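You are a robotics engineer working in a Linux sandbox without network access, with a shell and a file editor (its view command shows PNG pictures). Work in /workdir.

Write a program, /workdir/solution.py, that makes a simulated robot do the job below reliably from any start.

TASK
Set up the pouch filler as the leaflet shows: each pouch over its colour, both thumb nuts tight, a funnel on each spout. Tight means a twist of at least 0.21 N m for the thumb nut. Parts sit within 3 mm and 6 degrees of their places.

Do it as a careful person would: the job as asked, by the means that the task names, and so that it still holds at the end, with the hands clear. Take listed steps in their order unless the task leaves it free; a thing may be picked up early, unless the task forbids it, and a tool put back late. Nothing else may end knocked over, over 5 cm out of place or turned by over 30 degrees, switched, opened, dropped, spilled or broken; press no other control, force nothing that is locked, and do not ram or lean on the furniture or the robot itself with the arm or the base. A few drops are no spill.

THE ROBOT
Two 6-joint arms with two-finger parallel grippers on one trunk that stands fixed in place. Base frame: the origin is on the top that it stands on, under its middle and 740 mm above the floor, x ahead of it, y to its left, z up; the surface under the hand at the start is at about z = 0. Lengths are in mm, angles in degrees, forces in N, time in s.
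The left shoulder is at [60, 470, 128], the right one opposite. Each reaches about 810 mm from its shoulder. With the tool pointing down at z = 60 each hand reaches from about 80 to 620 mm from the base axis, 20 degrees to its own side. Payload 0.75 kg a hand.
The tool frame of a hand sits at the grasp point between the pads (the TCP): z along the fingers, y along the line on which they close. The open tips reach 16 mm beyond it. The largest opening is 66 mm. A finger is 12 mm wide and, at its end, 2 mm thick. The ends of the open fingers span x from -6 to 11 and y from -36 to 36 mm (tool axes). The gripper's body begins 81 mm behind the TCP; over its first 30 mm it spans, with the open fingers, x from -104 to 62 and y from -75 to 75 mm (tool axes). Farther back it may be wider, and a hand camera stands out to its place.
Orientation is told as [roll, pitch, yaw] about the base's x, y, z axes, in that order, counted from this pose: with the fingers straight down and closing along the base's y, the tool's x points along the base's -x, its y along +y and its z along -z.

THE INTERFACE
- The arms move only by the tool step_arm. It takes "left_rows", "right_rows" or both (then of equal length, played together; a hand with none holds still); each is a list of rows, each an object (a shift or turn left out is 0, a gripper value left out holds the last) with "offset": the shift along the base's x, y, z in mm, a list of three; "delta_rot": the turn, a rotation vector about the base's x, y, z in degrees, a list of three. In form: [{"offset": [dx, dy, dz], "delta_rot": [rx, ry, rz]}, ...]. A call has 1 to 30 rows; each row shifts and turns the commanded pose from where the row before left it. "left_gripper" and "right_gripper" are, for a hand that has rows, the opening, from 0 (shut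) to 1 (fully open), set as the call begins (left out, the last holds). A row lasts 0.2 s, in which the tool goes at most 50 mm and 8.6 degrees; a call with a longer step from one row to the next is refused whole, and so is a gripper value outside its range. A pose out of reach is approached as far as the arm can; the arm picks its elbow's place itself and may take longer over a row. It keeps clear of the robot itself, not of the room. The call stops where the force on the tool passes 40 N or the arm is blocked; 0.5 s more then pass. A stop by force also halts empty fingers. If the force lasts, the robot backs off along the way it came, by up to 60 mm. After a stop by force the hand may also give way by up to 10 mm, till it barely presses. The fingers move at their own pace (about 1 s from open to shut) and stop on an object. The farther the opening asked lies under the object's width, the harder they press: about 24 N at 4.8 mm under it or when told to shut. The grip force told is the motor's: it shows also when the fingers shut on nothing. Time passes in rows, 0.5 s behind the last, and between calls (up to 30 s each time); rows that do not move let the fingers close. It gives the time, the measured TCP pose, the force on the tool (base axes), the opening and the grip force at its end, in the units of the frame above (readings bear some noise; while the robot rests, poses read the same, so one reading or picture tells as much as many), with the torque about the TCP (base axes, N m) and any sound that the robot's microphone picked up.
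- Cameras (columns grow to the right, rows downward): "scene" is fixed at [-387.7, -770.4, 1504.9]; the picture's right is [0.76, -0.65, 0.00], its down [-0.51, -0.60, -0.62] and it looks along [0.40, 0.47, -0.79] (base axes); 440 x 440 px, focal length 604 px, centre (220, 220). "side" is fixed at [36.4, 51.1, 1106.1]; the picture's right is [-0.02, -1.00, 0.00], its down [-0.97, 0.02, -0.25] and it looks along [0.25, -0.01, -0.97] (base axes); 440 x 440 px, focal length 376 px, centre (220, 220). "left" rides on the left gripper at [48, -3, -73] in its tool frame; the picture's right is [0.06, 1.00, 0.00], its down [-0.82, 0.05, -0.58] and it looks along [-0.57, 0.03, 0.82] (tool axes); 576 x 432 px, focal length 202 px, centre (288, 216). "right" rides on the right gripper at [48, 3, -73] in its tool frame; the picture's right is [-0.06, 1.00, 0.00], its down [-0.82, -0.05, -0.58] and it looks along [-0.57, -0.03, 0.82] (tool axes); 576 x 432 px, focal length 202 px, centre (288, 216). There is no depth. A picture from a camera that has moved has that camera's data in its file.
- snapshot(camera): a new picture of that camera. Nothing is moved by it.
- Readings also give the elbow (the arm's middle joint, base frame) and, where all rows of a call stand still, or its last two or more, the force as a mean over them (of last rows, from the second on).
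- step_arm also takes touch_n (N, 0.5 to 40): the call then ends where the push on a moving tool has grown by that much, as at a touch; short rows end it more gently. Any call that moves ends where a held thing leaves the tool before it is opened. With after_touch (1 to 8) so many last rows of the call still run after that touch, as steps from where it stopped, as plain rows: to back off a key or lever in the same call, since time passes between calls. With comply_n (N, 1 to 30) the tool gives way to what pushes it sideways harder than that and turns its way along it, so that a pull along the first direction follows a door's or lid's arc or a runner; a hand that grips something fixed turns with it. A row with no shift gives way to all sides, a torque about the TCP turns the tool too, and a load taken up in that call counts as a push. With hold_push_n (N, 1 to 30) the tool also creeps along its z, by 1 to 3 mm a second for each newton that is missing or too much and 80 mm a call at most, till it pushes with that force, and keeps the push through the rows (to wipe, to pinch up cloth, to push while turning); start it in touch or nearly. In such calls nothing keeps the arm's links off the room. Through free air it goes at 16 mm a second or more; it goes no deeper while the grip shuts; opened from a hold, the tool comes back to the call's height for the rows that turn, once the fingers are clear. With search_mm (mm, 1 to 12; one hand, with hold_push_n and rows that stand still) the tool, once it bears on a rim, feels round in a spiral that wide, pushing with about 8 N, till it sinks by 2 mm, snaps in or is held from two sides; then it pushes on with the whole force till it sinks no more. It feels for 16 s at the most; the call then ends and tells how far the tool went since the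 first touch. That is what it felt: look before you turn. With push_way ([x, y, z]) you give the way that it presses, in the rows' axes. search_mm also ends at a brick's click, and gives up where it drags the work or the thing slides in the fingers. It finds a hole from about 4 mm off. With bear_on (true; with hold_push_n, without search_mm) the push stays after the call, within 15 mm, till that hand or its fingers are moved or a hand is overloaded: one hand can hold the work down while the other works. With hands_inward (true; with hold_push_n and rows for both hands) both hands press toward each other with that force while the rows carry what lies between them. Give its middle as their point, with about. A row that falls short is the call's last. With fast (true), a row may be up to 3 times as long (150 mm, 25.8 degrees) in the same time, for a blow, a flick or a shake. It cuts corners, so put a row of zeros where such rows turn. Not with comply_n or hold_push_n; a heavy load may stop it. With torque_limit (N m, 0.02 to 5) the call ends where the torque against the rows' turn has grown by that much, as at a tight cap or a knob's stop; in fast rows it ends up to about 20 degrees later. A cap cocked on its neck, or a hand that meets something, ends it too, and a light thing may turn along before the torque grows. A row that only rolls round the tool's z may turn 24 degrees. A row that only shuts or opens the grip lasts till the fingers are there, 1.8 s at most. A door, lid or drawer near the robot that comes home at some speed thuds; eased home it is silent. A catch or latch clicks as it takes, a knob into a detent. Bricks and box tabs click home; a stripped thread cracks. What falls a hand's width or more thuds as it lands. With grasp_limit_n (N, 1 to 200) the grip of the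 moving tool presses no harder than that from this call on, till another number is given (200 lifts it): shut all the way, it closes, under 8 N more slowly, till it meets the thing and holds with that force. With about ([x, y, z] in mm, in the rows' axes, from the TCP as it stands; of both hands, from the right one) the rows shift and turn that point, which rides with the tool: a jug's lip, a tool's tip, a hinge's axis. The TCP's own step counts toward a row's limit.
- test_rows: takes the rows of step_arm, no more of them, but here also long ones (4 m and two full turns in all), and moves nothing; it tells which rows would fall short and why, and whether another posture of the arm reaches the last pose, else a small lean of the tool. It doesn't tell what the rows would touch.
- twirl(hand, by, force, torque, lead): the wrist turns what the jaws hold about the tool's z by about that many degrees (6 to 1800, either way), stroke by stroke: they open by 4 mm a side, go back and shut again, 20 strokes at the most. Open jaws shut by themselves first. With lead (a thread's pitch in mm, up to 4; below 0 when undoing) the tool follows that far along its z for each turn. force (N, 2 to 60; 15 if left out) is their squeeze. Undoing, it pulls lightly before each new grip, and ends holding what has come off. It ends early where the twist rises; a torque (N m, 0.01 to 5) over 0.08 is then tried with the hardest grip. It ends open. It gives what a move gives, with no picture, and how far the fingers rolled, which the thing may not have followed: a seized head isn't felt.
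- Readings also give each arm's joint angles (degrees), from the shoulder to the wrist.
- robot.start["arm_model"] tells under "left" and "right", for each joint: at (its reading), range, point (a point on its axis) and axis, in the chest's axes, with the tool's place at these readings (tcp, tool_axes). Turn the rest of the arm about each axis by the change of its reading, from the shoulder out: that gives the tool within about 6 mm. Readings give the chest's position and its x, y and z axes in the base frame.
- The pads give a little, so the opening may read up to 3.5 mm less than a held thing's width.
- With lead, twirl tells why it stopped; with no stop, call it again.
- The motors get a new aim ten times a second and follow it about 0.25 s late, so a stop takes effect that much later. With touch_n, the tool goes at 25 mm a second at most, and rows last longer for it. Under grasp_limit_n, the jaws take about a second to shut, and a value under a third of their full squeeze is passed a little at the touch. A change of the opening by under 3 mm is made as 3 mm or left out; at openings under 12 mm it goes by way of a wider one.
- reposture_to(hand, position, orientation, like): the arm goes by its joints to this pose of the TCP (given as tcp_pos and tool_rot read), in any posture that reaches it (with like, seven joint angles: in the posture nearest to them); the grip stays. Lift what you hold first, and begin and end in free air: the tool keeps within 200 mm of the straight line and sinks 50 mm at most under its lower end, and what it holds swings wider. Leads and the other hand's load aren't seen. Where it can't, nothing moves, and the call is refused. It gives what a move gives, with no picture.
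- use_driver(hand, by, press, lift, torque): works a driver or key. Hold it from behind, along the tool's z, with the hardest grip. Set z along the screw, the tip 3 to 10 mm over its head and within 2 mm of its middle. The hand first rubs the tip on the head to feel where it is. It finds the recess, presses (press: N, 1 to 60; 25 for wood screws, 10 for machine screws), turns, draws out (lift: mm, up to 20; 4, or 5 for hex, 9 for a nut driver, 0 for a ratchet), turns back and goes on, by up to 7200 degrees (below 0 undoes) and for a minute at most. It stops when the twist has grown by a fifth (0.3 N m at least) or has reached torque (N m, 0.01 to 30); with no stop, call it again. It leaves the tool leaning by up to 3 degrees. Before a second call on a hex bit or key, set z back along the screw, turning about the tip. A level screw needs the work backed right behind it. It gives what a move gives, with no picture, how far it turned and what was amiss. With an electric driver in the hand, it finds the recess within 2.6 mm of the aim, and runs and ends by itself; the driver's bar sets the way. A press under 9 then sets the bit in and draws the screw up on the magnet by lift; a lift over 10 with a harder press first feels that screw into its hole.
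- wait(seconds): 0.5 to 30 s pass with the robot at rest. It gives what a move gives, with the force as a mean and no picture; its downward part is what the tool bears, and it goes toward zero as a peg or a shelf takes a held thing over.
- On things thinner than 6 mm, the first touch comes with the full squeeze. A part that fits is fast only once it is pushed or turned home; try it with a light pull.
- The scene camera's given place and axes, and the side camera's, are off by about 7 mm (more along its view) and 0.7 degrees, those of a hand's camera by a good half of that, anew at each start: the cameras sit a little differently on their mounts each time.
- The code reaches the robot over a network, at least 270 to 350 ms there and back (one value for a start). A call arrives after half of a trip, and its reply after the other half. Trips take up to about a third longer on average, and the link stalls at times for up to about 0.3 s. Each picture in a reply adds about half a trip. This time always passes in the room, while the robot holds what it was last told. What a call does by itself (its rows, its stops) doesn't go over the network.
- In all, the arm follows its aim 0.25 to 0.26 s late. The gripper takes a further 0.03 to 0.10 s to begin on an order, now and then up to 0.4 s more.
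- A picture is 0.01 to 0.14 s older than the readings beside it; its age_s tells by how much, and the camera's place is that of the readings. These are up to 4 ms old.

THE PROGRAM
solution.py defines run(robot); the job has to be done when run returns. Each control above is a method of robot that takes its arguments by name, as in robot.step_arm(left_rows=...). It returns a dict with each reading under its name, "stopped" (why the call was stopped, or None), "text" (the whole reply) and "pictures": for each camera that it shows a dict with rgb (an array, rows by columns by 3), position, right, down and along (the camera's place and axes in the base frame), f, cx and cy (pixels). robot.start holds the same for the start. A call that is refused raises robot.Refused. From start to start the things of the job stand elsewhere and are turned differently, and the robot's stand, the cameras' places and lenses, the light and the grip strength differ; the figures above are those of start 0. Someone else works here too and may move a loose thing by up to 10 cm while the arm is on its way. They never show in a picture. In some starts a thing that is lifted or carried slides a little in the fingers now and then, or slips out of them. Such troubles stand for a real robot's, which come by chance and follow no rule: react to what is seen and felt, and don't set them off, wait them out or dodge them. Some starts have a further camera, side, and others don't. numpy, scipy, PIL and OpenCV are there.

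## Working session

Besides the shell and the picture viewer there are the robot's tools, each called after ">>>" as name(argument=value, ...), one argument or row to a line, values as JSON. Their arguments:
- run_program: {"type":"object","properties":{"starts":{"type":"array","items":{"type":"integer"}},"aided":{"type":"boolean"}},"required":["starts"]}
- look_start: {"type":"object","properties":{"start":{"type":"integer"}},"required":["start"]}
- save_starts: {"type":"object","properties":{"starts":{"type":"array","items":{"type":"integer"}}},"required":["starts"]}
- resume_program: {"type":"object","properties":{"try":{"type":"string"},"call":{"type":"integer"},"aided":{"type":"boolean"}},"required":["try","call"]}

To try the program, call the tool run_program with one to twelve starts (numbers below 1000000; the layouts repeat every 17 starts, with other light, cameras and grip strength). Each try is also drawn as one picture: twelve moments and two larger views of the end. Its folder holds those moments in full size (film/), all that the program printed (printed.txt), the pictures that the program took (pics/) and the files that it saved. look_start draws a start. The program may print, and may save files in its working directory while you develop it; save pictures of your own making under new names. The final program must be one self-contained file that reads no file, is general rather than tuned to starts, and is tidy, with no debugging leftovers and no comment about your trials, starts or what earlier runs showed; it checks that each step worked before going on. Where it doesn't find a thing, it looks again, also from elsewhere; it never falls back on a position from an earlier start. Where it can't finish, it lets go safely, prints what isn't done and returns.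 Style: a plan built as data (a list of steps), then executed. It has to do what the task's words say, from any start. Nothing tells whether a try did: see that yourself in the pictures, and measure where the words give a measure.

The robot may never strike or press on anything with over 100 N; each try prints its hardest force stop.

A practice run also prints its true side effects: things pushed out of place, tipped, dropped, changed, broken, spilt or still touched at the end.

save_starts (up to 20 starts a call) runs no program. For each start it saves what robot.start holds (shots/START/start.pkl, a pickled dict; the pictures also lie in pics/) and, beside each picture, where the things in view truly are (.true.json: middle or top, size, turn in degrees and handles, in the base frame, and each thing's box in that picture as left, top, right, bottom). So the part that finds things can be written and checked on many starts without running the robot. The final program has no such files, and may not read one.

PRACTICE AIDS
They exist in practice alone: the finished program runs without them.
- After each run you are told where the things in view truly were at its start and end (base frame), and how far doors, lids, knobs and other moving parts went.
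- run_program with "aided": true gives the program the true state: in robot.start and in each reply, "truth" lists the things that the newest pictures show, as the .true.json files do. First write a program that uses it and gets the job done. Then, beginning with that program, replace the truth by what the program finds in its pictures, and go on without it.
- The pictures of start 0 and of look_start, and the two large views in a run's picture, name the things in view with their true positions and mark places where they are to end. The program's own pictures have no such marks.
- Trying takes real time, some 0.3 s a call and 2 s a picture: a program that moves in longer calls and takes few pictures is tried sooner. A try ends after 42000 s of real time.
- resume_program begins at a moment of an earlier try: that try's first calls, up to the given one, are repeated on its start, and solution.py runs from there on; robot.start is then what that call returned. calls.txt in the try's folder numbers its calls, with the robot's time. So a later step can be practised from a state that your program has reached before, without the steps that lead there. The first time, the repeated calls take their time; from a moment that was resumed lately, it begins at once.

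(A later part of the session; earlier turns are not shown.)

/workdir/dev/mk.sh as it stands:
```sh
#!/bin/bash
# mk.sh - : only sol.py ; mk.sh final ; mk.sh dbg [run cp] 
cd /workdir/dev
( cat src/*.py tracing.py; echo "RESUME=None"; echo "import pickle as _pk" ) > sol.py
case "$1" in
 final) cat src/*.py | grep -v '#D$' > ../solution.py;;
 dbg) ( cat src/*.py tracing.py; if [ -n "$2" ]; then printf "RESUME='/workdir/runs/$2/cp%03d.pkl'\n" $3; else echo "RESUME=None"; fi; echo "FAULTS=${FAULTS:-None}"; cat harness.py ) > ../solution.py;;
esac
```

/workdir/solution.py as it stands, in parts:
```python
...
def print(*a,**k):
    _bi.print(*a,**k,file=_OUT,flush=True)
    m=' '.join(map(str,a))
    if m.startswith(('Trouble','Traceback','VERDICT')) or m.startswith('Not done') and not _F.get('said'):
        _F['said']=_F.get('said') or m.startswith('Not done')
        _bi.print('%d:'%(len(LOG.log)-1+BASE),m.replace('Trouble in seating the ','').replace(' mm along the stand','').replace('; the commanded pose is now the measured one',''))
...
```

```bash
cd /workdir/dev; ./mk.sh final; cat > lint.py <<'EOF'
import ast,re,builtins,sys
src=open('/workdir/solution.py').read(); tree=ast.parse(src)
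print(len(src.splitlines()),'lines;',sum(len(l)>110 for l in src.splitlines()),'over 110; max',max(map(len,src.splitlines())))
names=re.findall(r'[A-Za-z_]\w*',re.sub(r'"""[\s\S]*?"""','',src))
import collections; C=collections.Counter(names)
defs=set()
for n in ast.walk(tree):
    if isinstance(n,(ast.FunctionDef,ast.ClassDef)): defs.add(n.name)
    if isinstance(n,ast.Name) and isinstance(n.ctx,ast.Store): defs.add(n.id)
    if isinstance(n,ast.Attribute) and isinstance(n.ctx,ast.Store): defs.add(n.attr)
    if isinstance(n,ast.arg): defs.add(n.arg)
    if isinstance(n,(ast.Import,ast.ImportFrom)): defs|={(a.asname or a.name) for a in n.names}
    if isinstance(n,ast.ExceptHandler) and n.name: defs.add(n.name)
print('once',[d for d in defs if C[d]==1])
print('undefined',{n.id for n in ast.walk(tree) if isinstance(n,ast.Name) and n.id not in defs and not hasattr(builtins,n.id)})
for f in ast.walk(tree):
    if isinstance(f,ast.FunctionDef):
        st={n.id for n in ast.walk(f) if isinstance(n,ast.Name) and isinstance(n.ctx,ast.Store)}|{a.arg for a in f.args.args}
        ld={n.id for n in ast.walk(f) if isinstance(n,ast.Name) and isinstance(n.ctx,ast.Load)}
        u=st-ld-{'_','self'}
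        if u: print('unused in',f.name,u)
print([l.strip() for l in src.splitlines() if 'print(' in l])
EOF
python3 lint.py; cd /workdir; python3 -c "import solution"
```

```text
2009 lines; 13 over 110; max 115
once ['run']
undefined set()
unused in advance {'plan'}
unused in advance {'plan'}
['def footprint(things, margin):', 'known = footprint(scene, 28)', 'taken = footprint([thing for thing in self.scene if thing.shape.colour == shape.colour], 0)', 'print("Trouble in %s: %s" % (step.words, trouble))', 'print("Trouble in clearing the hands:", trouble)', 'print("Not done: the whole job, since", trouble)', 'print("Not done:", step.words)']
```

>>> run_program(
  starts=[104,105,106,107,108,109,110,111,112,113,114,115],
  aided=false,
)

```text
start 104: the program ran to its end; ended at 1716 s after 908 calls; force stops 0; side effects: none; picture: runs/029_start104/film.png
truly, at the start (base frame, mm): filling stand middle [369.0, -7.0, 71.0], turned -88.0 degrees; pouch rack middle [283.0, 312.0, 20.0], turned -84.0 degrees; blue bridge middle [256.0, -24.0, 5.0], turned -92.0 degrees; empty kale pouch middle [122.0, -85.0, 60.0], turned 122.0 degrees; small funnel middle [168.0, 194.0, 28.0], turned -93.0 degrees; empty kale pouch middle [235.0, -330.0, 60.0], turned -133.0 degrees; small funnel middle [420.0, 425.0, 28.0], turned -38.0 degrees; empty carrot pouch middle [411.0, -323.0, 60.0], turned 55.0 degrees; small funnel middle [377.0, 198.0, 21.0], turned 155.0 degrees; empty carrot pouch middle [453.0, -232.0, 60.0], turned -175.0 degrees; small funnel middle [493.0, 155.0, 28.0], turned 53.0 degrees; thumb nut middle [108.0, 16.0, 10.0], turned -15.0 degrees; thumb nut middle [486.0, -20.0, 10.0], turned 127.0 degrees; funnel holder middle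 [461.0, 292.0, 7.0], turned -94.0 degrees; leaflet middle [642.0, -5.0, 133.0], turned -90.0 degrees; pusher middle [398.0, -455.0, 39.0], turned -90.0 degrees
truly, at the end (base frame, mm): filling stand middle [369.0, -7.0, 71.0], turned -89.0 degrees; pouch rack middle [369.0, -7.0, 28.0], turned -88.0 degrees; blue bridge middle [370.0, -6.0, 124.0], turned -88.0 degrees; empty kale pouch middle [368.0, 78.0, 72.0], turned -178.0 degrees; small funnel middle [373.0, -91.0, 148.0], turned -98.0 degrees; empty kale pouch middle [369.0, 22.0, 72.0], turned 3.0 degrees; small funnel middle [371.0, -35.0, 148.0], turned -164.0 degrees; empty carrot pouch middle [372.0, -92.0, 72.0], turned 2.0 degrees; small funnel middle [368.0, 79.0, 148.0], turned -164.0 degrees; empty carrot pouch middle [371.0, -36.0, 72.0], turned -178.0 degrees; small funnel middle [370.0, 22.0, 148.0], turned 108.0 degrees; thumb nut middle [366.0, 143.0, 139.0], turned 166.0 degrees; thumb nut middle [374.0, -157.0, 139.0], turned 110.0 degrees; auger middle [288.0, -460.0, 49.0], turned -90.0 degrees; pusher middle [398.0, -455.0, 39.0], turned -90.0 degrees; beaker middle [488.0, -465.0, 50.0], turned -90.0 degrees

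start 105: the program ran to its end; ended at 1793 s after 960 calls; force stops 0; side effects: none; picture: runs/029_start105/film.png
truly, at the start (base frame, mm): filling stand middle [353.0, -15.0, 71.0], turned -90.0 degrees; pouch rack middle [232.0, 346.0, 20.0], turned 60.0 degrees; blue bridge middle [242.0, -5.0, 5.0], turned -90.0 degrees; empty kale pouch middle [149.0, -266.0, 60.0], turned -13.0 degrees; small funnel middle [380.0, 434.0, 28.0], turned 95.0 degrees; empty kale pouch middle [452.0, -287.0, 60.0], turned 97.0 degrees; small funnel middle [524.0, 395.0, 28.0], turned -95.0 degrees; empty carrot pouch middle [297.0, -310.0, 60.0], turned -97.0 degrees; small funnel middle [388.0, 220.0, 33.0], turned -92.0 degrees; empty carrot pouch middle [464.0, -94.0, 60.0], turned -93.0 degrees; small funnel middle [474.0, 122.0, 28.0], turned -65.0 degrees; thumb nut middle [499.0, 50.0, 10.0], turned 49.0 degrees; thumb nut middle [141.0, -85.0, 10.0], turned 157.0 degrees; funnel holder middle [431.0, 260.0, 7.0], turned -92.0 degrees; leaflet middle [650.0, -2.0, 133.0], turned -90.0 degrees; auger middle [288.0, -460.0, 49.0], turned -90.0 degrees
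truly, at the end (base frame, mm): filling stand middle [351.0, -14.0, 71.0], turned -90.0 degrees; pouch rack middle [352.0, -14.0, 28.0], turned -90.0 degrees; blue bridge middle [353.0, -13.0, 124.0], turned 90.0 degrees; empty kale pouch middle [353.0, 15.0, 72.0], turned -3.0 degrees; small funnel middle [353.0, -42.0, 148.0], turned 136.0 degrees; empty kale pouch middle [352.0, 71.0, 72.0], turned -178.0 degrees; small funnel middle [354.0, -99.0, 148.0], turned -44.0 degrees; empty carrot pouch middle [353.0, -43.0, 72.0], turned -178.0 degrees; small funnel middle [352.0, 72.0, 148.0], turned -125.0 degrees; empty carrot pouch middle [353.0, -99.0, 72.0], turned 1.0 degrees; small funnel middle [353.0, 15.0, 148.0], turned -19.0 degrees; thumb nut middle [353.0, -164.0, 139.0], turned -134.0 degrees; thumb nut middle [351.0, 136.0, 139.0], turned 21.0 degrees; auger middle [288.0, -460.0, 49.0], turned -90.0 degrees; pusher middle [398.0, -455.0, 39.0], turned -90.0 degrees; beaker middle [488.0, -465.0, 50.0], turned -90.0 degrees

start 106: the program ran to its end; ended at 1590 s after 804 calls; force stops 0; side effects: none; picture: runs/029_start106/film.png
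truly, at the start (base frame, mm): filling stand middle [357.0, -5.0, 71.0], turned -90.0 degrees; pouch rack middle [133.0, 301.0, 20.0], turned -159.0 degrees; blue bridge middle [240.0, -5.0, 5.0], turned -90.0 degrees; empty kale pouch middle [187.0, -330.0, 60.0], turned -78.0 degrees; small funnel middle [482.0, 198.0, 28.0], turned 79.0 degrees; empty kale pouch middle [346.0, -321.0, 60.0], turned -21.0 degrees; small funnel middle [329.0, 235.0, 28.0], turned -176.0 degrees; empty carrot pouch middle [126.0, -40.0, 60.0], turned -150.0 degrees; small funnel middle [412.0, 278.0, 33.0], turned -90.0 degrees; empty carrot pouch middle [485.0, -140.0, 60.0], turned 5.0 degrees; small funnel middle [592.0, 274.0, 28.0], turned 163.0 degrees; thumb nut middle [443.0, -305.0, 10.0], turned 118.0 degrees; thumb nut middle [439.0, -218.0, 10.0], turned 60.0 degrees; leaflet middle [642.0, -5.0, 133.0], turned -90.0 degrees; funnel holder middle [454.0, 321.0, 7.0], turned -90.0 degrees; auger middle [288.0, -460.0, 49.0], turned -90.0 degrees
truly, at the end (base frame, mm): filling stand middle [357.0, -5.0, 71.0], turned -90.0 degrees; pouch rack middle [359.0, -5.0, 28.0], turned 90.0 degrees; blue bridge middle [359.0, -4.0, 124.0], turned -90.0 degrees; empty kale pouch middle [359.0, 23.0, 72.0], turned 180.0 degrees; small funnel middle [359.0, 25.0, 148.0], turned 109.0 degrees; empty kale pouch middle [359.0, 80.0, 72.0], turned 3.0 degrees; small funnel middle [359.0, 82.0, 148.0], turned -151.0 degrees; empty carrot pouch middle [359.0, -91.0, 72.0], turned 178.0 degrees; small funnel middle [359.0, -33.0, 148.0], turned -79.0 degrees; empty carrot pouch middle [359.0, -33.0, 72.0], turned 0.0 degrees; small funnel middle [359.0, -90.0, 148.0], turned 150.0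 degrees; thumb nut middle [358.0, -155.0, 139.0], turned -26.0 degrees; thumb nut middle [358.0, 145.0, 139.0], turned -115.0 degrees; auger middle [288.0, -460.0, 49.0], turned -90.0 degrees; pusher middle [398.0, -455.0, 39.0], turned -90.0 degrees; beaker middle [488.0, -465.0, 50.0], turned -90.0 degrees

start 107: the program ran to its end; ended at 1729 s after 896 calls; force stops 0; side effects: none; picture: runs/029_start107/film.png
truly, at the start (base frame, mm): filling stand middle [351.0, 10.0, 71.0], turned -91.0 degrees; pouch rack middle [282.0, 389.0, 20.0], turned -89.0 degrees; blue bridge middle [218.0, -38.0, 5.0], turned -92.0 degrees; empty kale pouch middle [398.0, -283.0, 60.0], turned -127.0 degrees; small funnel middle [615.0, 355.0, 28.0], turned 132.0 degrees; empty kale pouch middle [271.0, -354.0, 60.0], turned -42.0 degrees; small funnel middle [622.0, 256.0, 28.0], turned -19.0 degrees; empty carrot pouch middle [488.0, -173.0, 60.0], turned -67.0 degrees; small funnel middle [82.0, 117.0, 28.0], turned -114.0 degrees; empty carrot pouch middle [499.0, -314.0, 60.0], turned 85.0 degrees; small funnel middle [466.0, 388.0, 28.0], turned 84.0 degrees; thumb nut middle [506.0, 136.0, 10.0], turned -144.0 degrees; thumb nut middle [480.0, -15.0, 10.0], turned -117.0 degrees; funnel holder middle [445.0, 302.0, 7.0], turned -88.0 degrees; auger middle [288.0, -460.0, 49.0], turned -90.0 degrees; pusher middle [398.0, -455.0, 39.0], turned -90.0 degrees
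truly, at the end (base frame, mm): filling stand middle [350.0, 10.0, 71.0], turned -91.0 degrees; pouch rack middle [352.0, 10.0, 28.0], turned -91.0 degrees; blue bridge middle [351.0, 10.0, 124.0], turned -91.0 degrees; empty kale pouch middle [353.0, 95.0, 72.0], turned 180.0 degrees; small funnel middle [349.0, -76.0, 148.0], turned 157.0 degrees; empty kale pouch middle [352.0, 38.0, 72.0], turned 1.0 degrees; small funnel middle [354.0, 95.0, 148.0], turned -43.0 degrees; empty carrot pouch middle [349.0, -75.0, 72.0], turned -1.0 degrees; small funnel middle [350.0, -19.0, 148.0], turned -29.0 degrees; empty carrot pouch middle [351.0, -19.0, 72.0], turned -1.0 degrees; small funnel middle [352.0, 38.0, 148.0], turned -137.0 degrees; thumb nut middle [354.0, 160.0, 139.0], turned -58.0 degrees; thumb nut middle [348.0, -140.0, 139.0], turned -116.0 degrees; auger middle [288.0, -460.0, 49.0], turned -90.0 degrees; pusher middle [398.0, -455.0, 39.0], turned -90.0 degrees; beaker middle [488.0, -465.0, 50.0], turned -90.0 degrees

start 108: the program ran to its end; ended at 1532 s after 808 calls; force stops 0; side effects: none; picture: runs/029_start108/film.png
truly, at the start (base frame, mm): filling stand middle [359.0, 12.0, 71.0], turned -93.0 degrees; pouch rack middle [309.0, 373.0, 20.0], turned -90.0 degrees; blue bridge middle [235.0, 46.0, 5.0], turned -92.0 degrees; empty kale pouch middle [188.0, -231.0, 60.0], turned 58.0 degrees; small funnel middle [80.0, 214.0, 28.0], turned 125.0 degrees; empty kale pouch middle [460.0, -364.0, 60.0], turned 61.0 degrees; small funnel middle [418.0, 489.0, 28.0], turned -136.0 degrees; empty carrot pouch middle [422.0, -251.0, 60.0], turned 89.0 degrees; small funnel middle [531.0, 444.0, 28.0], turned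 -174.0 degrees; empty carrot pouch middle [313.0, -229.0, 60.0], turned -140.0 degrees; small funnel middle [602.0, 255.0, 28.0], turned -41.0 degrees; thumb nut middle [468.0, 169.0, 10.0], turned -174.0 degrees; thumb nut middle [471.0, -158.0, 10.0], turned -177.0 degrees; funnel holder middle [448.0, 295.0, 7.0], turned -90.0 degrees; leaflet middle [641.0, -18.0, 133.0], turned -91.0 degrees; pusher middle [398.0, -455.0, 39.0], turned -90.0 degrees
truly, at the end (base frame, mm): filling stand middle [359.0, 12.0, 71.0], turned -93.0 degrees; pouch rack middle [359.0, 12.0, 28.0], turned 87.0 degrees; blue bridge middle [360.0, 11.0, 124.0], turned -93.0 degrees; empty kale pouch middle [364.0, 97.0, 72.0], turned 179.0 degrees; small funnel middle [358.0, -18.0, 148.0], turned -145.0 degrees; empty kale pouch middle [360.0, 40.0, 72.0], turned 175.0 degrees; small funnel middle [361.0, 39.0, 148.0], turned -10.0 degrees; empty carrot pouch middle [355.0, -74.0, 72.0], turned -2.0 degrees; small funnel middle [363.0, 96.0, 148.0], turned -120.0 degrees; empty carrot pouch middle [358.0, -18.0, 72.0], turned 179.0 degrees; small funnel middle [355.0, -75.0, 148.0], turned -27.0 degrees; thumb nut middle [367.0, 161.0, 139.0], turned 18.0 degrees; thumb nut middle [352.0, -138.0, 139.0], turned -58.0 degrees; auger middle [288.0, -460.0, 49.0], turned -90.0 degrees; pusher middle [398.0, -455.0, 39.0], turned -90.0 degrees; beaker middle [488.0, -465.0, 50.0], turned -90.0 degrees

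start 109: the program ran to its end; ended at 1651 s after 886 calls; force stops 0; side effects: none; picture: runs/029_start109/film.png
truly, at the start (base frame, mm): filling stand middle [357.0, -5.0, 71.0], turned -90.0 degrees; pouch rack middle [300.0, 328.0, 20.0], turned -95.0 degrees; blue bridge middle [200.0, 23.0, 5.0], turned -109.0 degrees; empty kale pouch middle [465.0, -243.0, 60.0], turned -59.0 degrees; small funnel middle [472.0, 161.0, 28.0], turned 12.0 degrees; empty kale pouch middle [311.0, -312.0, 60.0], turned -8.0 degrees; small funnel middle [582.0, 378.0, 28.0], turned -72.0 degrees; empty carrot pouch middle [334.0, -382.0, 60.0], turned 173.0 degrees; small funnel middle [107.0, 244.0, 28.0], turned 56.0 degrees; empty carrot pouch middle [139.0, -246.0, 60.0], turned 97.0 degrees; small funnel middle [454.0, 437.0, 28.0], turned -85.0 degrees; thumb nut middle [474.0, 73.0, 10.0], turned 165.0 degrees; thumb nut middle [432.0, -337.0, 10.0], turned -40.0 degrees; pusher middle [398.0, -455.0, 39.0], turned -90.0 degrees; beaker middle [488.0, -465.0, 50.0], turned -90.0 degrees; auger middle [288.0, -460.0, 49.0], turned -90.0 degrees
truly, at the end (base frame, mm): filling stand middle [357.0, -5.0, 71.0], turned -90.0 degrees; pouch rack middle [357.0, -4.0, 28.0], turned 90.0 degrees; blue bridge middle [359.0, -4.0, 124.0], turned -90.0 degrees; empty kale pouch middle [358.0, 24.0, 72.0], turned -1.0 degrees; small funnel middle [358.0, 81.0, 148.0], turned 75.0 degrees; empty kale pouch middle [358.0, 81.0, 72.0], turned 179.0 degrees; small funnel middle [359.0, -90.0, 148.0], turned 177.0 degrees; empty carrot pouch middle [358.0, -90.0, 72.0], turned 0.0 degrees; small funnel middle [359.0, 25.0, 148.0], turned 148.0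 degrees; empty carrot pouch middle [359.0, -33.0, 72.0], turned -180.0 degrees; small funnel middle [358.0, -33.0, 148.0], turned 162.0 degrees; thumb nut middle [358.0, 145.0, 139.0], turned 34.0 degrees; thumb nut middle [358.0, -155.0, 139.0], turned 33.0 degrees; auger middle [288.0, -460.0, 49.0], turned -90.0 degrees; pusher middle [398.0, -455.0, 39.0], turned -90.0 degrees; beaker middle [488.0, -465.0, 50.0], turned -90.0 degrees

start 110: the program ran to its end; ended at 1770 s after 935 calls; force stops 0; side effects: none; picture: runs/029_start110/film.png
truly, at the start (base frame, mm): filling stand middle [302.0, 16.0, 71.0], turned -89.0 degrees; pouch rack middle [236.0, 445.0, 20.0], turned -85.0 degrees; blue bridge middle [190.0, -5.0, 5.0], turned -90.0 degrees; empty kale pouch middle [305.0, -257.0, 60.0], turned -172.0 degrees; small funnel middle [544.0, 256.0, 28.0], turned 94.0 degrees; empty kale pouch middle [383.0, -363.0, 60.0], turned 92.0 degrees; small funnel middle [545.0, 340.0, 28.0], turned -95.0 degrees; empty carrot pouch middle [276.0, -349.0, 60.0], turned 12.0 degrees; small funnel middle [310.0, 262.0, 28.0], turned -89.0 degrees; empty carrot pouch middle [424.0, -197.0, 60.0], turned 124.0 degrees; small funnel middle [392.0, 497.0, 28.0], turned -42.0 degrees; thumb nut middle [119.0, -71.0, 10.0], turned 145.0 degrees; thumb nut middle [421.0, 151.0, 10.0], turned 46.0 degrees; funnel holder middle [398.0, 295.0, 7.0], turned -90.0 degrees; leaflet middle [585.0, -14.0, 133.0], turned -88.0 degrees; pusher middle [348.0, -455.0, 39.0], turned -90.0 degrees
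truly, at the end (base frame, mm): filling stand middle [302.0, 16.0, 71.0], turned -90.0 degrees; pouch rack middle [302.0, 17.0, 28.0], turned 90.0 degrees; blue bridge middle [302.0, 16.0, 124.0], turned -90.0 degrees; empty kale pouch middle [302.0, 101.0, 72.0], turned 179.0 degrees; small funnel middle [301.0, 44.0, 148.0], turned 103.0 degrees; empty kale pouch middle [302.0, 44.0, 72.0], turned -179.0 degrees; small funnel middle [302.0, -12.0, 148.0], turned 95.0 degrees; empty carrot pouch middle [303.0, -69.0, 72.0], turned 180.0 degrees; small funnel middle [301.0, 102.0, 148.0], turned -136.0 degrees; empty carrot pouch middle [303.0, -12.0, 72.0], turned 179.0 degrees; small funnel middle [303.0, -70.0, 148.0], turned 127.0 degrees; thumb nut middle [304.0, -134.0, 139.0], turned 36.0 degrees; thumb nut middle [301.0, 166.0, 139.0], turned 112.0 degrees; pusher middle [348.0, -455.0, 39.0], turned -90.0 degrees; auger middle [238.0, -460.0, 49.0], turned -90.0 degrees; beaker middle [438.0, -465.0, 50.0], turned -90.0 degrees

start 111: the program ran to its end; ended at 3736 s after 1814 calls; force stops 1, the hardest at 40 N; side effects: none; picture: runs/029_start111/film.png
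truly, at the start (base frame, mm): filling stand middle [357.0, 128.0, 71.0], turned -88.0 degrees; pouch rack middle [291.0, 465.0, 20.0], turned -88.0 degrees; blue bridge middle [205.0, 44.0, 5.0], turned -101.0 degrees; empty kale pouch middle [210.0, -212.0, 60.0], turned 10.0 degrees; small funnel middle [576.0, 389.0, 28.0], turned -97.0 degrees; empty kale pouch middle [469.0, -230.0, 60.0], turned -170.0 degrees; small funnel middle [556.0, 520.0, 28.0], turned 27.0 degrees; empty carrot pouch middle [335.0, -237.0, 60.0], turned -121.0 degrees; small funnel middle [108.0, 281.0, 28.0], turned -17.0 degrees; empty carrot pouch middle [454.0, -146.0, 60.0], turned 30.0 degrees; small funnel middle [410.0, 561.0, 28.0], turned -16.0 degrees; thumb nut middle [479.0, -7.0, 10.0], turned 152.0 degrees; thumb nut middle [566.0, -140.0, 10.0], turned -80.0 degrees; pusher middle [398.0, -355.0, 39.0], turned -90.0 degrees; auger middle [288.0, -360.0, 49.0], turned -90.0 degrees; beaker middle [488.0, -365.0, 50.0], turned -90.0 degrees
truly, at the end (base frame, mm): filling stand middle [357.0, 128.0, 71.0], turned -89.0 degrees; pouch rack middle [358.0, 127.0, 28.0], turned -89.0 degrees; blue bridge middle [356.0, 128.0, 124.0], turned -89.0 degrees; empty kale pouch middle [356.0, 157.0, 72.0], turned -177.0 degrees; small funnel middle [354.0, 214.0, 148.0], turned -116.0 degrees; empty kale pouch middle [355.0, 213.0, 72.0], turned 0.0 degrees; small funnel middle [355.0, 156.0, 148.0], turned -162.0 degrees; empty carrot pouch middle [358.0, 43.0, 72.0], turned 2.0 degrees; small funnel middle [358.0, 42.0, 148.0], turned 41.0 degrees; empty carrot pouch middle [357.0, 99.0, 72.0], turned 1.0 degrees; small funnel middle [357.0, 100.0, 148.0], turned 120.0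 degrees; thumb nut middle [353.0, 278.0, 139.0], turned -114.0 degrees; thumb nut middle [361.0, -22.0, 139.0], turned 19.0 degrees; auger middle [288.0, -360.0, 49.0], turned -90.0 degrees; pusher middle [398.0, -355.0, 39.0], turned -90.0 degrees; wiper cage middle [283.0, -475.0, 36.0], turned -90.0 degrees
Trouble in seating the kale at +86 mm along the stand: stopped in row 7 (left hand): the held thing left the tool; the commanded pose is now the measured one
Trouble in seating the kale at +28 mm along the stand: stopped in row 1 (right hand): the force on the tool passed its limit at 40 N (the readings are from after the stop); the commanded pose is now the measured one
Trouble in seating the carrot at -28 mm along the stand: the carrot sits off its place
Trouble in seating the bridge at +0 mm along the stand: stopped in row 11 (left hand): the held thing left the tool; the commanded pose is now the measured one

start 112: the program ran to its end; ended at 2003 s after 1088 calls; force stops 0; side effects: none; picture: runs/029_start112/film.png
truly, at the start (base frame, mm): filling stand middle [345.0, 6.0, 71.0], turned -90.0 degrees; pouch rack middle [192.0, 301.0, 20.0], turned -6.0 degrees; blue bridge middle [240.0, -5.0, 5.0], turned -90.0 degrees; empty kale pouch middle [136.0, 5.0, 60.0], turned 172.0 degrees; small funnel middle [100.0, 78.0, 28.0], turned 14.0 degrees; empty kale pouch middle [404.0, -359.0, 60.0], turned -29.0 degrees; small funnel middle [558.0, 347.0, 28.0], turned -160.0 degrees; empty carrot pouch middle [213.0, -360.0, 60.0], turned -122.0 degrees; small funnel middle [381.0, 262.0, 33.0], turned -90.0 degrees; empty carrot pouch middle [264.0, -248.0, 60.0], turned -134.0 degrees; small funnel middle [333.0, 454.0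, 28.0], turned -44.0 degrees; thumb nut middle [463.0, -164.0, 10.0], turned -43.0 degrees; thumb nut middle [465.0, -74.0, 10.0], turned -97.0 degrees; pusher middle [398.0, -455.0, 39.0], turned -90.0 degrees; beaker middle [488.0, -465.0, 50.0], turned -90.0 degrees; strainer middle [423.0, -575.0, 43.0], turned -90.0 degrees
truly, at the end (base frame, mm): filling stand middle [345.0, 6.0, 71.0], turned -90.0 degrees; pouch rack middle [345.0, 7.0, 28.0], turned -90.0 degrees; blue bridge middle [345.0, 5.0, 124.0], turned -90.0 degrees; empty kale pouch middle [346.0, 91.0, 72.0], turned -179.0 degrees; small funnel middle [344.0, -80.0, 148.0], turned -32.0 degrees; empty kale pouch middle [345.0, 35.0, 72.0], turned -179.0 degrees; small funnel middle [344.0, 33.0, 148.0], turned -90.0 degrees; empty carrot pouch middle [346.0, -22.0, 72.0], turned 176.0 degrees; small funnel middle [345.0, 91.0, 148.0], turned -119.0 degrees; empty carrot pouch middle [344.0, -80.0, 72.0], turned 178.0 degrees; small funnel middle [345.0, -23.0, 148.0], turned -32.0 degrees; thumb nut middle [346.0, 156.0, 139.0], turned 16.0 degrees; thumb nut middle [345.0, -144.0, 139.0], turned -72.0 degrees; auger middle [288.0, -460.0, 49.0], turned -90.0 degrees; pusher middle [398.0, -455.0, 39.0], turned -90.0 degrees; beaker middle [488.0, -465.0, 50.0], turned -90.0 degrees

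start 113: the program ran to its end; ended at 1546 s after 838 calls; force stops 0; side effects: none; picture: runs/029_start113/film.png
truly, at the start (base frame, mm): filling stand middle [378.0, -10.0, 71.0], turned -86.0 degrees; pouch rack middle [203.0, 280.0, 20.0], turned -13.0 degrees; blue bridge middle [240.0, -12.0, 5.0], turned -91.0 degrees; empty kale pouch middle [128.0, -131.0, 60.0], turned 117.0 degrees; small funnel middle [326.0, 458.0, 28.0], turned 52.0 degrees; empty kale pouch middle [334.0, -261.0, 60.0], turned 8.0 degrees; small funnel middle [630.0, 289.0, 28.0], turned 50.0 degrees; empty carrot pouch middle [114.0, -345.0, 60.0], turned -179.0 degrees; small funnel middle [406.0, 253.0, 33.0], turned -90.0 degrees; empty carrot pouch middle [444.0, -294.0, 60.0], turned -156.0 degrees; small funnel middle [418.0, 430.0, 28.0], turned -121.0 degrees; thumb nut middle [495.0, 143.0, 10.0], turned -144.0 degrees; thumb nut middle [137.0, 74.0, 10.0], turned -57.0 degrees; funnel holder middle [448.0, 295.0, 7.0], turned -90.0 degrees; leaflet middle [646.0, -10.0, 133.0], turned -90.0 degrees; pusher middle [398.0, -455.0, 39.0], turned -90.0 degrees
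truly, at the end (base frame, mm): filling stand middle [378.0, -10.0, 71.0], turned -86.0 degrees; pouch rack middle [378.0, -11.0, 28.0], turned -86.0 degrees; blue bridge middle [380.0, -10.0, 124.0], turned -86.0 degrees; empty kale pouch middle [374.0, 74.0, 72.0], turned -175.0 degrees; small funnel middle [381.0, -39.0, 148.0], turned 21.0 degrees; empty kale pouch middle [377.0, 17.0, 72.0], turned -177.0 degrees; small funnel middle [374.0, 75.0, 148.0], turned 5.0 degrees; empty carrot pouch middle [385.0, -95.0, 72.0], turned -176.0 degrees; small funnel middle [378.0, 18.0, 148.0], turned -147.0 degrees; empty carrot pouch middle [381.0, -40.0, 72.0], turned -176.0 degrees; small funnel middle [385.0, -96.0, 148.0], turned 79.0 degrees; thumb nut middle [369.0, 139.0, 139.0], turned -98.0 degrees; thumb nut middle [389.0, -160.0, 139.0], turned -65.0 degrees; auger middle [288.0, -460.0, 49.0], turned -90.0 degrees; pusher middle [398.0, -455.0, 39.0], turned -90.0 degrees; beaker middle [488.0, -465.0, 50.0], turned -90.0 degrees

start 114: the program ran to its end; ended at 1729 s after 931 calls; force stops 0; side effects: none; picture: runs/029_start114/film.png
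truly, at the start (base frame, mm): filling stand middle [357.0, -5.0, 71.0], turned -90.0 degrees; pouch rack middle [184.0, 280.0, 20.0], turned -10.0 degrees; blue bridge middle [192.0, -18.0, 5.0], turned -85.0 degrees; empty kale pouch middle [262.0, -359.0, 60.0], turned 47.0 degrees; small funnel middle [481.0, 397.0, 28.0], turned 35.0 degrees; empty kale pouch middle [403.0, -329.0, 60.0], turned 7.0 degrees; small funnel middle [647.0, 284.0, 28.0], turned 158.0 degrees; empty carrot pouch middle [257.0, -261.0, 60.0], turned 12.0 degrees; small funnel middle [397.0, 244.0, 33.0], turned -92.0 degrees; empty carrot pouch middle [453.0, -237.0, 60.0], turned -140.0 degrees; small funnel middle [562.0, 289.0, 28.0], turned -24.0 degrees; thumb nut middle [480.0, 145.0, 10.0], turned -162.0 degrees; thumb nut middle [481.0, 6.0, 10.0], turned 54.0 degrees; funnel holder middle [440.0, 285.0, 7.0], turned -92.0 degrees; leaflet middle [648.0, -13.0, 133.0], turned -90.0 degrees; auger middle [288.0, -460.0, 49.0], turned -90.0 degrees
truly, at the end (base frame, mm): filling stand middle [358.0, -5.0, 71.0], turned -90.0 degrees; pouch rack middle [359.0, -5.0, 28.0], turned -90.0 degrees; blue bridge middle [359.0, -5.0, 124.0], turned -90.0 degrees; empty kale pouch middle [358.0, 22.0, 72.0], turned 179.0 degrees; small funnel middle [359.0, -91.0, 148.0], turned 48.0 degrees; empty kale pouch middle [360.0, 80.0, 72.0], turned 4.0 degrees; small funnel middle [359.0, 81.0, 148.0], turned 105.0 degrees; empty carrot pouch middle [359.0, -91.0, 72.0], turned 1.0 degrees; small funnel middle [359.0, 23.0, 148.0], turned -135.0 degrees; empty carrot pouch middle [359.0, -34.0, 72.0], turned -180.0 degrees; small funnel middle [359.0, -33.0, 148.0], turned -107.0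 degrees; thumb nut middle [358.0, 145.0, 139.0], turned 67.0 degrees; thumb nut middle [358.0, -155.0, 139.0], turned -116.0 degrees; auger middle [288.0, -460.0, 49.0], turned -90.0 degrees; pusher middle [398.0, -455.0, 39.0], turned -90.0 degrees; beaker middle [488.0, -465.0, 50.0], turned -90.0 degrees

start 115: the program ran to its end; ended at 3009 s after 1499 calls; force stops 0; side effects: none; picture: runs/029_start115/film.png
truly, at the start (base frame, mm): filling stand middle [351.0, -16.0, 71.0], turned -92.0 degrees; pouch rack middle [193.0, 275.0, 20.0], turned 175.0 degrees; blue bridge middle [227.0, 26.0, 5.0], turned -94.0 degrees; empty kale pouch middle [476.0, -137.0, 60.0], turned 124.0 degrees; small funnel middle [411.0, 367.0, 33.0], turned -84.0 degrees; empty kale pouch middle [439.0, -308.0, 60.0], turned -7.0 degrees; small funnel middle [564.0, 441.0, 20.0], turned 132.0 degrees; empty carrot pouch middle [167.0, -246.0, 60.0], turned 40.0 degrees; small funnel middle [305.0, 393.0, 28.0], turned 19.0 degrees; empty carrot pouch middle [364.0, -228.0, 60.0], turned 2.0 degrees; small funnel middle [597.0, 265.0, 28.0], turned -77.0 degrees; thumb nut middle [502.0, 16.0, 10.0], turned -90.0 degrees; thumb nut middle [482.0, 82.0, 10.0], turned 74.0 degrees; funnel holder middle [457.0, 330.0, 7.0], turned -84.0 degrees; leaflet middle [635.0, -19.0, 133.0], turned -89.0 degrees; auger middle [288.0, -460.0, 49.0], turned -90.0 degrees
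truly, at the end (base frame, mm): filling stand middle [351.0, -16.0, 71.0], turned -92.0 degrees; pouch rack middle [352.0, -19.0, 31.0], turned 88.0 degrees; blue bridge middle [351.0, -17.0, 124.0], turned -92.0 degrees; empty kale pouch middle [355.0, 68.0, 73.0], turned 178.0 degrees; small funnel middle [350.0, -46.0, 148.0], turned 138.0 degrees; empty kale pouch middle [353.0, 11.0, 74.0], turned -3.0 degrees; small funnel middle [355.0, 67.0, 148.0], turned 13.0 degrees; empty carrot pouch middle [348.0, -103.0, 77.0], turned 179.0 degrees; small funnel middle [348.0, -102.0, 150.0], turned -91.0 degrees; empty carrot pouch middle [351.0, -47.0, 75.0], turned -6.0 degrees; small funnel middle [353.0, 11.0, 148.0], turned -117.0 degrees; thumb nut middle [346.0, -166.0, 139.0], turned 108.0 degrees; thumb nut middle [357.0, 133.0, 139.0], turned 33.0 degrees; auger middle [288.0, -460.0, 49.0], turned -90.0 degrees; pusher middle [398.0, -455.0, 39.0], turned -90.0 degrees; beaker middle [488.0, -465.0, 50.0], turned -90.0 degrees
Trouble in seating the funnel at +28 mm along the stand: the funnel is no longer where it was seen
Trouble in checking the finished filler: a part has left its seat
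Trouble in seating the carrot at -28 mm along the stand: no way to take the carrot was found
Trouble in seating the carrot at -28 mm along the stand: no way to take the carrot was found
Trouble in seating the carrot at -28 mm along the stand: no way to take the carrot was found
Trouble in seating the carrot at -28 mm along the stand: no way to take the carrot was found
Trouble in seating the carrot at -28 mm along the stand: no way to take the carrot was found
Trouble in seating the carrot at -28 mm along the stand: no way to take the carrot was found
Trouble in seating the carrot at -28 mm along the stand: no way to take the carrot was found
Not done: seating the carrot at -28 mm along the stand
Not done: checking the finished filler
```

```bash
cd /workdir/runs/029_start115; cp /workdir/solution.py /workdir/solution_029_final.py; ls | head; ls pics | sed -n 20,75p | tr '\n' ' '; sed -n 55,200p calls.txt | cut -c1-110 | awk '{printf "%s | ", $0}' | cut -c1-5000
```

```text
calls.txt
film
film.png
pics
printed.txt
solution.py
020_left.png 022_left.json 022_left.png 025_left.json 025_left.png 027_left.json 027_left.png 030_left.json 030_left.png 032_left.json 032_left.png 035_left.json 035_left.png 039_right.json 039_right.png 041_right.json 041_right.png 044_right.json 044_right.png 046_right.json 046_right.png 049_right.json 049_right.png 051_right.json 051_right.png 054_right.json 054_right.png 056_right.json 056_right.png 059_right.json 059_right.png 061_right.json 061_right.png 064_right.json 064_right.png 067_right.json 067_right.png 071_right.json 071_right.png 074_right.json 074_right.png 078_right.json 078_right.png 088_right.json 088_right.png 090_right.json 090_right.png 1001_left.json 1001_left.png 1003_left.json 1003_left.png 1005_left.json 1005_left.png 1007_left.json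 1007_left.png 1009_left.json 55 127.7 s step_arm | 56 128.2 s snapshot | 57 130.7 s step_arm | 58 132.0 s step_arm | 59 132.3 s snapshot | 60 134.7 s step_arm | 61 136.8 s step_arm | 62 137.2 s snapshot | 63 139.5 s step_arm | 64 140.8 s step_arm | 65 142.1 s step_arm | 66 143.8 s step_arm | 67 145.3 s step_arm | 68 147.3 s step_arm | 69 149.8 s step_arm | 70 150.2 s snapshot | 71 152.7 s step_arm | 72 153.1 s snapshot | 73 155.5 s step_arm | 74 157.4 s step_arm | 75 158.8 s step_arm | 76 161.4 s step_arm | 77 162.5 s reposture_to | 78 164.2 s step_arm | 79 166.1 s step_arm | 80 168.0 s step_arm | 81 170.0 s step_arm | 82 170.3 s snapshot | 83 172.8 s step_arm | 84 177.6 s step_arm | 85 178.9 s step_arm | 86 180.8 s step_arm | 87 181.2 s snapshot | 88 183.9 s step_arm | 89 185.2 s step_arm | 90 185.6 s snapshot | 91 187.1 s step_arm | 92 189.0 s step_arm | 93 189.4 s snapshot | 94 191.8 s step_arm | 95 193.1 s step_arm | 96 195.1 s step_arm | 97 196.4 s step_arm | 98 198.4 s step_arm | 99 199.9 s step_arm | 100 201.8 s step_arm | 101 204.2 s step_arm | 102 204.7 s snapshot | 103 237.1 s step_arm | 104 239.7 s step_arm | 105 244.6 s step_arm | 106 247.3 s step_arm | 107 249.4 s step_arm | 108 249.8 s snapshot | 109 252.4 s step_arm | 110 254.4 s step_arm | 111 255.8 s step_arm | 112 258.3 s step_arm | 113 259.4 s reposture_to | 114 261.2 s step_arm | 115 263.1 s step_arm | 116 264.4 s step_arm | 117 266.3 s step_arm | 118 266.7 s snapshot | 119 269.1 s step_arm | 120 273.9 s step_arm | 121 278.0 s step_arm | 122 279.3 s step_arm | 123 279.7 s snapshot | 124 282.1 s step_arm | 125 283.3 s step_arm | 126 283.7 s snapshot | 127 285.9 s step_arm | 128 287.2 s step_arm | 129 287.6 s snapshot | 130 289.2 s step_arm | 131 290.5 s step_arm | 132 292.6 s step_arm | 133 294.1 s step_arm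 | 134 296.1 s step_arm | 135 298.6 s step_arm | 136 299.1 s snapshot | 137 305.5 s step_arm | 138 309.4 s step_arm | 139 312.5 s step_arm | 140 314.4 s step_arm | 141 315.8 s step_arm | 142 316.2 s snapshot | 143 319.2 s step_arm | 144 320.5 s step_arm | 145 320.9 s snapshot | 146 323.0 s step_arm | 147 324.4 s step_arm | 148 325.7 s step_arm | 149 327.6 s step_arm | 150 328.9 s step_arm | 151 330.8 s step_arm | 152 332.1 s step_arm | 153 334.6 s step_arm | 154 335.7 s reposture_to | 155 337.8 s step_arm | 156 339.7 s step_arm | 157 341.6 s step_arm | 158 343.5 s step_arm | 159 343.9 s snapshot | 160 346.2 s step_arm | 161 347.6 s step_arm | 162 351.6 s step_arm | 163 354.9 s step_arm | 164 356.3 s step_arm | 165 356.7 s snapshot | 166 359.3 s step_arm | 167 360.6 s step_arm | 168 361.0 s snapshot | 169 363.2 s step_arm | 170 364.6 s step_arm | 171 364.9 s snapshot | 172 366.6 s step_arm | 173 367.9 s step_arm | 174 371.3 s step_arm | 175 372.9 s step_arm | 176 375.0 s step_arm | 177 377.5 s step_arm | 178 378.0 s snapshot | 179 380.7 s step_arm | 180 384.2 s step_arm | 181 386.1 s step_arm | 182 386.5 s snapshot | 183 388.8 s step_arm | 184 390.2 s step_arm | 185 390.6 s snapshot | 186 392.2 s step_arm | 187 393.6 s step_arm | 188 395.0 s step_arm | 189 397.2 s step_arm | 190 398.4 s step_arm | 191 400.4 s step_arm | 192 401.6 s step_arm | 193 403.0 s step_arm | 194 404.4 s step_arm | 195 406.3 s step_arm | 196 408.3 s step_arm | 197 409.6 s step_arm | 198 411.5 s step_arm | 199 411.9 s snapshot | 200 414.2 s step_arm | 
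```

```bash
cd /workdir/runs/029_start115; ls pics/*.png | sort -t/ -k2 -n | sed -n 38,56p | tr '\n' ' '; python3 - <<'EOF'
import cv2,glob,numpy as np
F=sorted((f for f in glob.glob('pics/*.png') if not f.split('/')[-1].startswith('000')),key=lambda f:int(f.split('/')[-1].split('_')[0]))
snaps=[int(l.split()[0]) for l in open('calls.txt') if 'snapshot' in l]
M=dict(zip(snaps,F)); print(len(F),len(snaps))
sel=[145,159,182,199]
ims=[cv2.resize(cv2.imread(M[n]),None,fx=1.5,fy=1.5) for n in sel]
for n,i in zip(sel,ims): cv2.putText(i,str(n),(10,30),0,1,(0,0,255),2)
cv2.imwrite('/workdir/v/a.png',np.vstack([np.hstack(ims[:2]),np.hstack(ims[2:])]))
EOF
```

```text
pics/125_right.png pics/132_right.png pics/144_right.png pics/150_left.png pics/153_left.png pics/156_left.png pics/164_left.png pics/171_left.png pics/174_left.png pics/189_left.png pics/196_right.png pics/199_right.png pics/202_right.png pics/210_right.png pics/214_right.png pics/217_right.png pics/232_right.png pics/238_right.png pics/241_right.png 377 377
```

View /workdir/v/a.png

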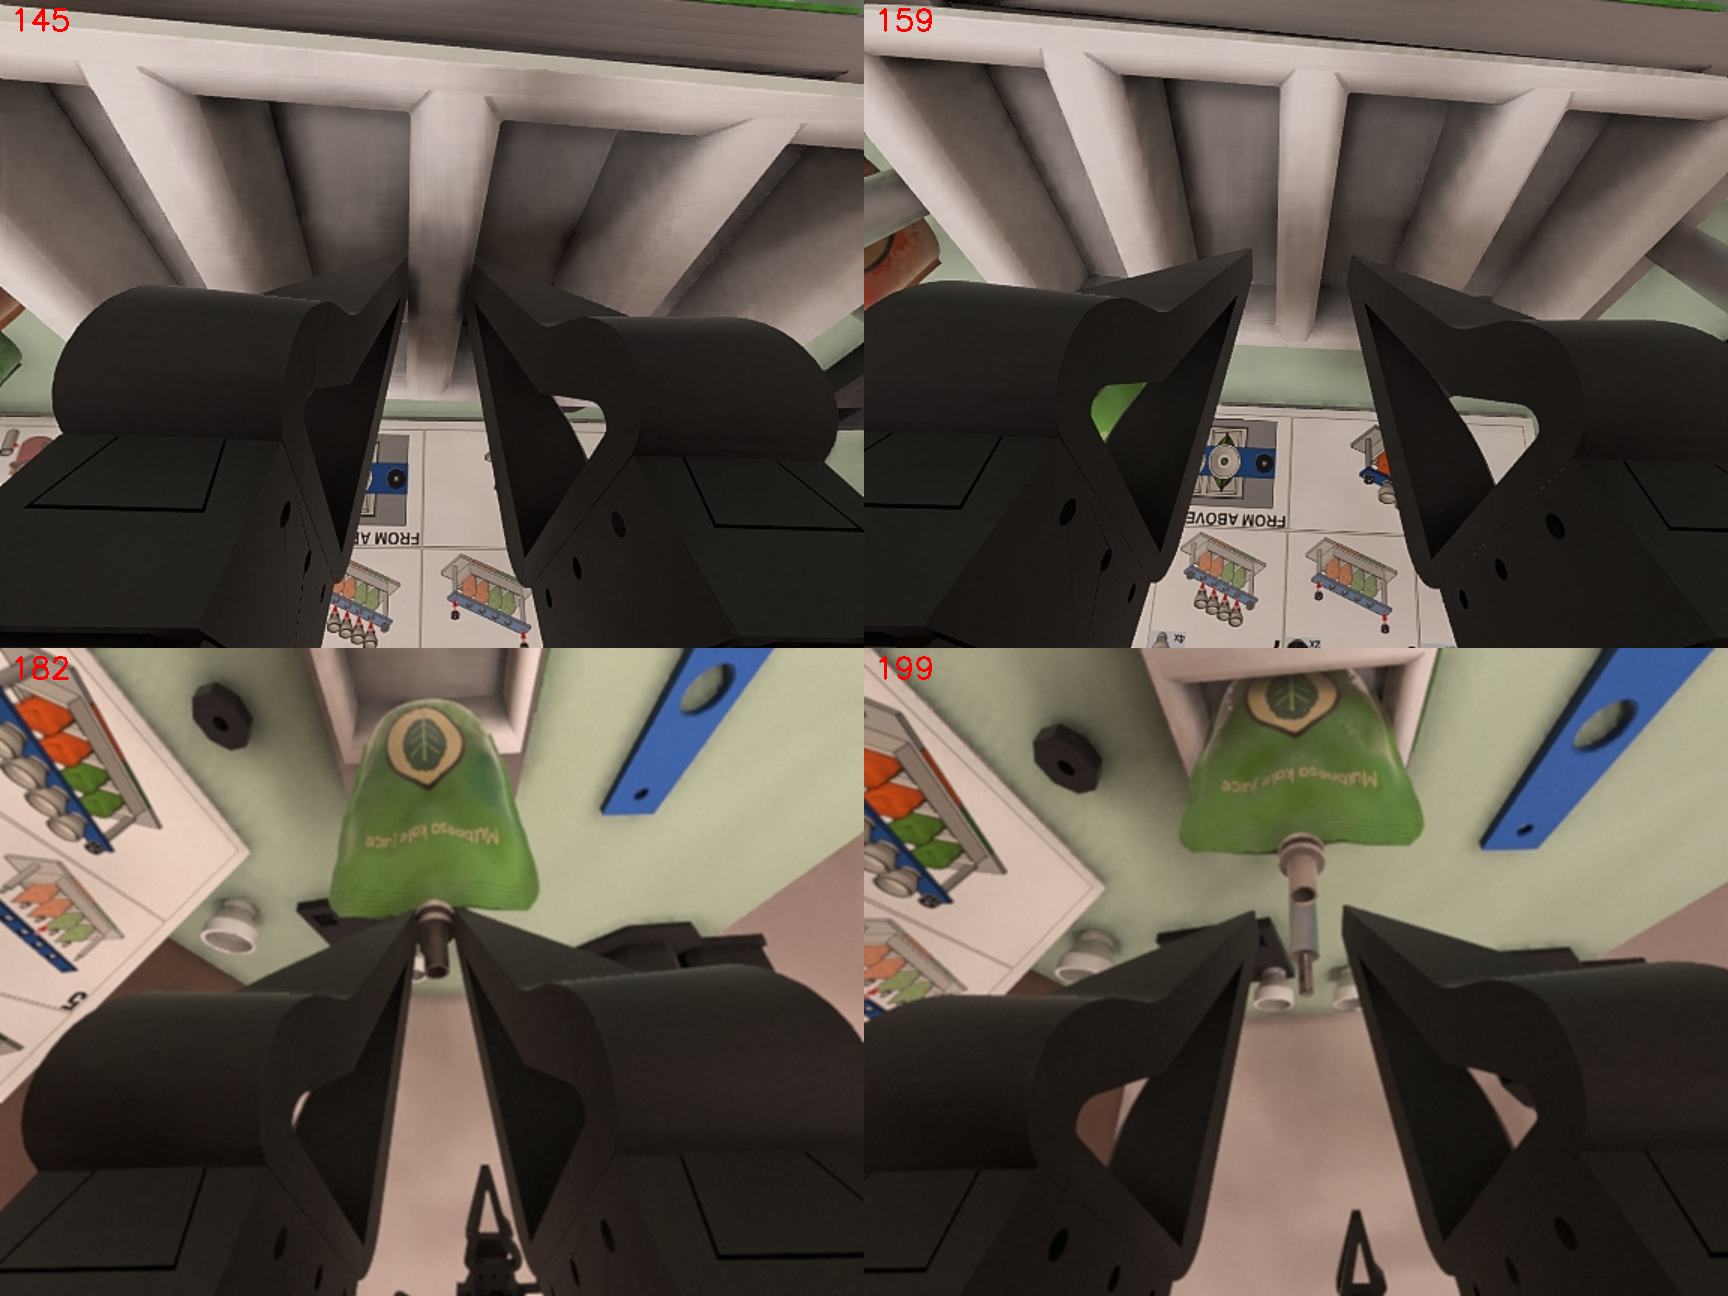

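>>> save_starts(
  starts=[115],
)

```text
shots/115: start.pkl, pics/000_scene.true.json, pics/000_right.true.json, pics/000_left.true.json, pics/000_side.true.json
```

```bash
cd /workdir/dev; ./mk.sh -; cat /workdir/runs/029_start115/pics/189_left.json; echo; ls /workdir/runs/029_start115/pics/000*; sed -n 1,8p lg.py; awk '/snapshot/{printf "%s ", $1}' /workdir/runs/029_start115/calls.txt | cut -c1-1200
```

```text
{"position": [295.9, -15.3, 137.7], "right": [0.014, 0.9999, -0.0075], "down": [0.6994, -0.0044, 0.7147], "along": [0.7146, -0.0152, -0.6994], "f": 202.4, "cx": 288.0, "cy": 216.0, "age_s": 0.116}
/workdir/runs/029_start115/pics/000_left.json
/workdir/runs/029_start115/pics/000_left.png
/workdir/runs/029_start115/pics/000_right.json
/workdir/runs/029_start115/pics/000_right.png
/workdir/runs/029_start115/pics/000_scene.json
/workdir/runs/029_start115/pics/000_scene.png
/workdir/runs/029_start115/pics/000_side.json
/workdir/runs/029_start115/pics/000_side.png
import pickle,sys,time,os
os.system('/workdir/dev/mk.sh -')
from sol import *
import sol
from mont import montage
np.set_printoptions(precision=2,suppress=True,linewidth=170)
def log_of(run): return pickle.load(open(f'/workdir/runs/{run}/log.pkl','rb'))
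def pics(log,run=None):
6 8 10 12 14 16 18 20 22 24 26 28 31 33 35 37 39 41 43 45 47 49 51 53 56 59 62 70 72 82 87 90 93 102 108 118 123 126 129 136 142 145 159 165 168 171 178 182 185 199 204 207 210 217 222 224 238 243 246 249 258 261 263 281 285 288 291 298 301 304 319 323 326 329 337 341 343 358 364 366 369 376 381 383 399 403 406 409 416 419 422 435 439 442 444 451 454 456 469 474 477 480 488 493 495 509 513 516 519 526 529 532 547 553 556 559 566 572 575 589 595 598 601 612 618 620 636 640 643 646 710 715 718 721 729 733 735 749 753 755 758 822 827 829 832 841 846 849 861 866 868 871 878 885 888 917 923 930 932 934 936 938 940 942 944 946 948 950 952 955 957 959 961 963 965 967 969 971 973 975 977 980 982 984 986 988 992 995 998 1005 1012 1015 1028 1035 1038 1041 1050 1057 1059 1072 1077 1080 1084 1087 1092 1097 1102 1106 1109 1116 1118 1120 1122 1124 1126 1128 1130 1132 1134 1136 1138 1141 1143 1145 1147 1149 1151 1153 1155 1157 1159 1161 1163 1171 1173 1175 1177 1179 1181 1183 1185 1187 1189 1191 1193 1196 1198 1200 1202 1204 1206 1208 1210 1212 1214 1216 1218 1226 1228 1230 1232 1234 1236 1238 1240 1242 1244 1246 1248 1251 1253 1255 1257 1259 1261 1263 1265 1267 1269 1271 1273 1281 1283 1285 1287
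```

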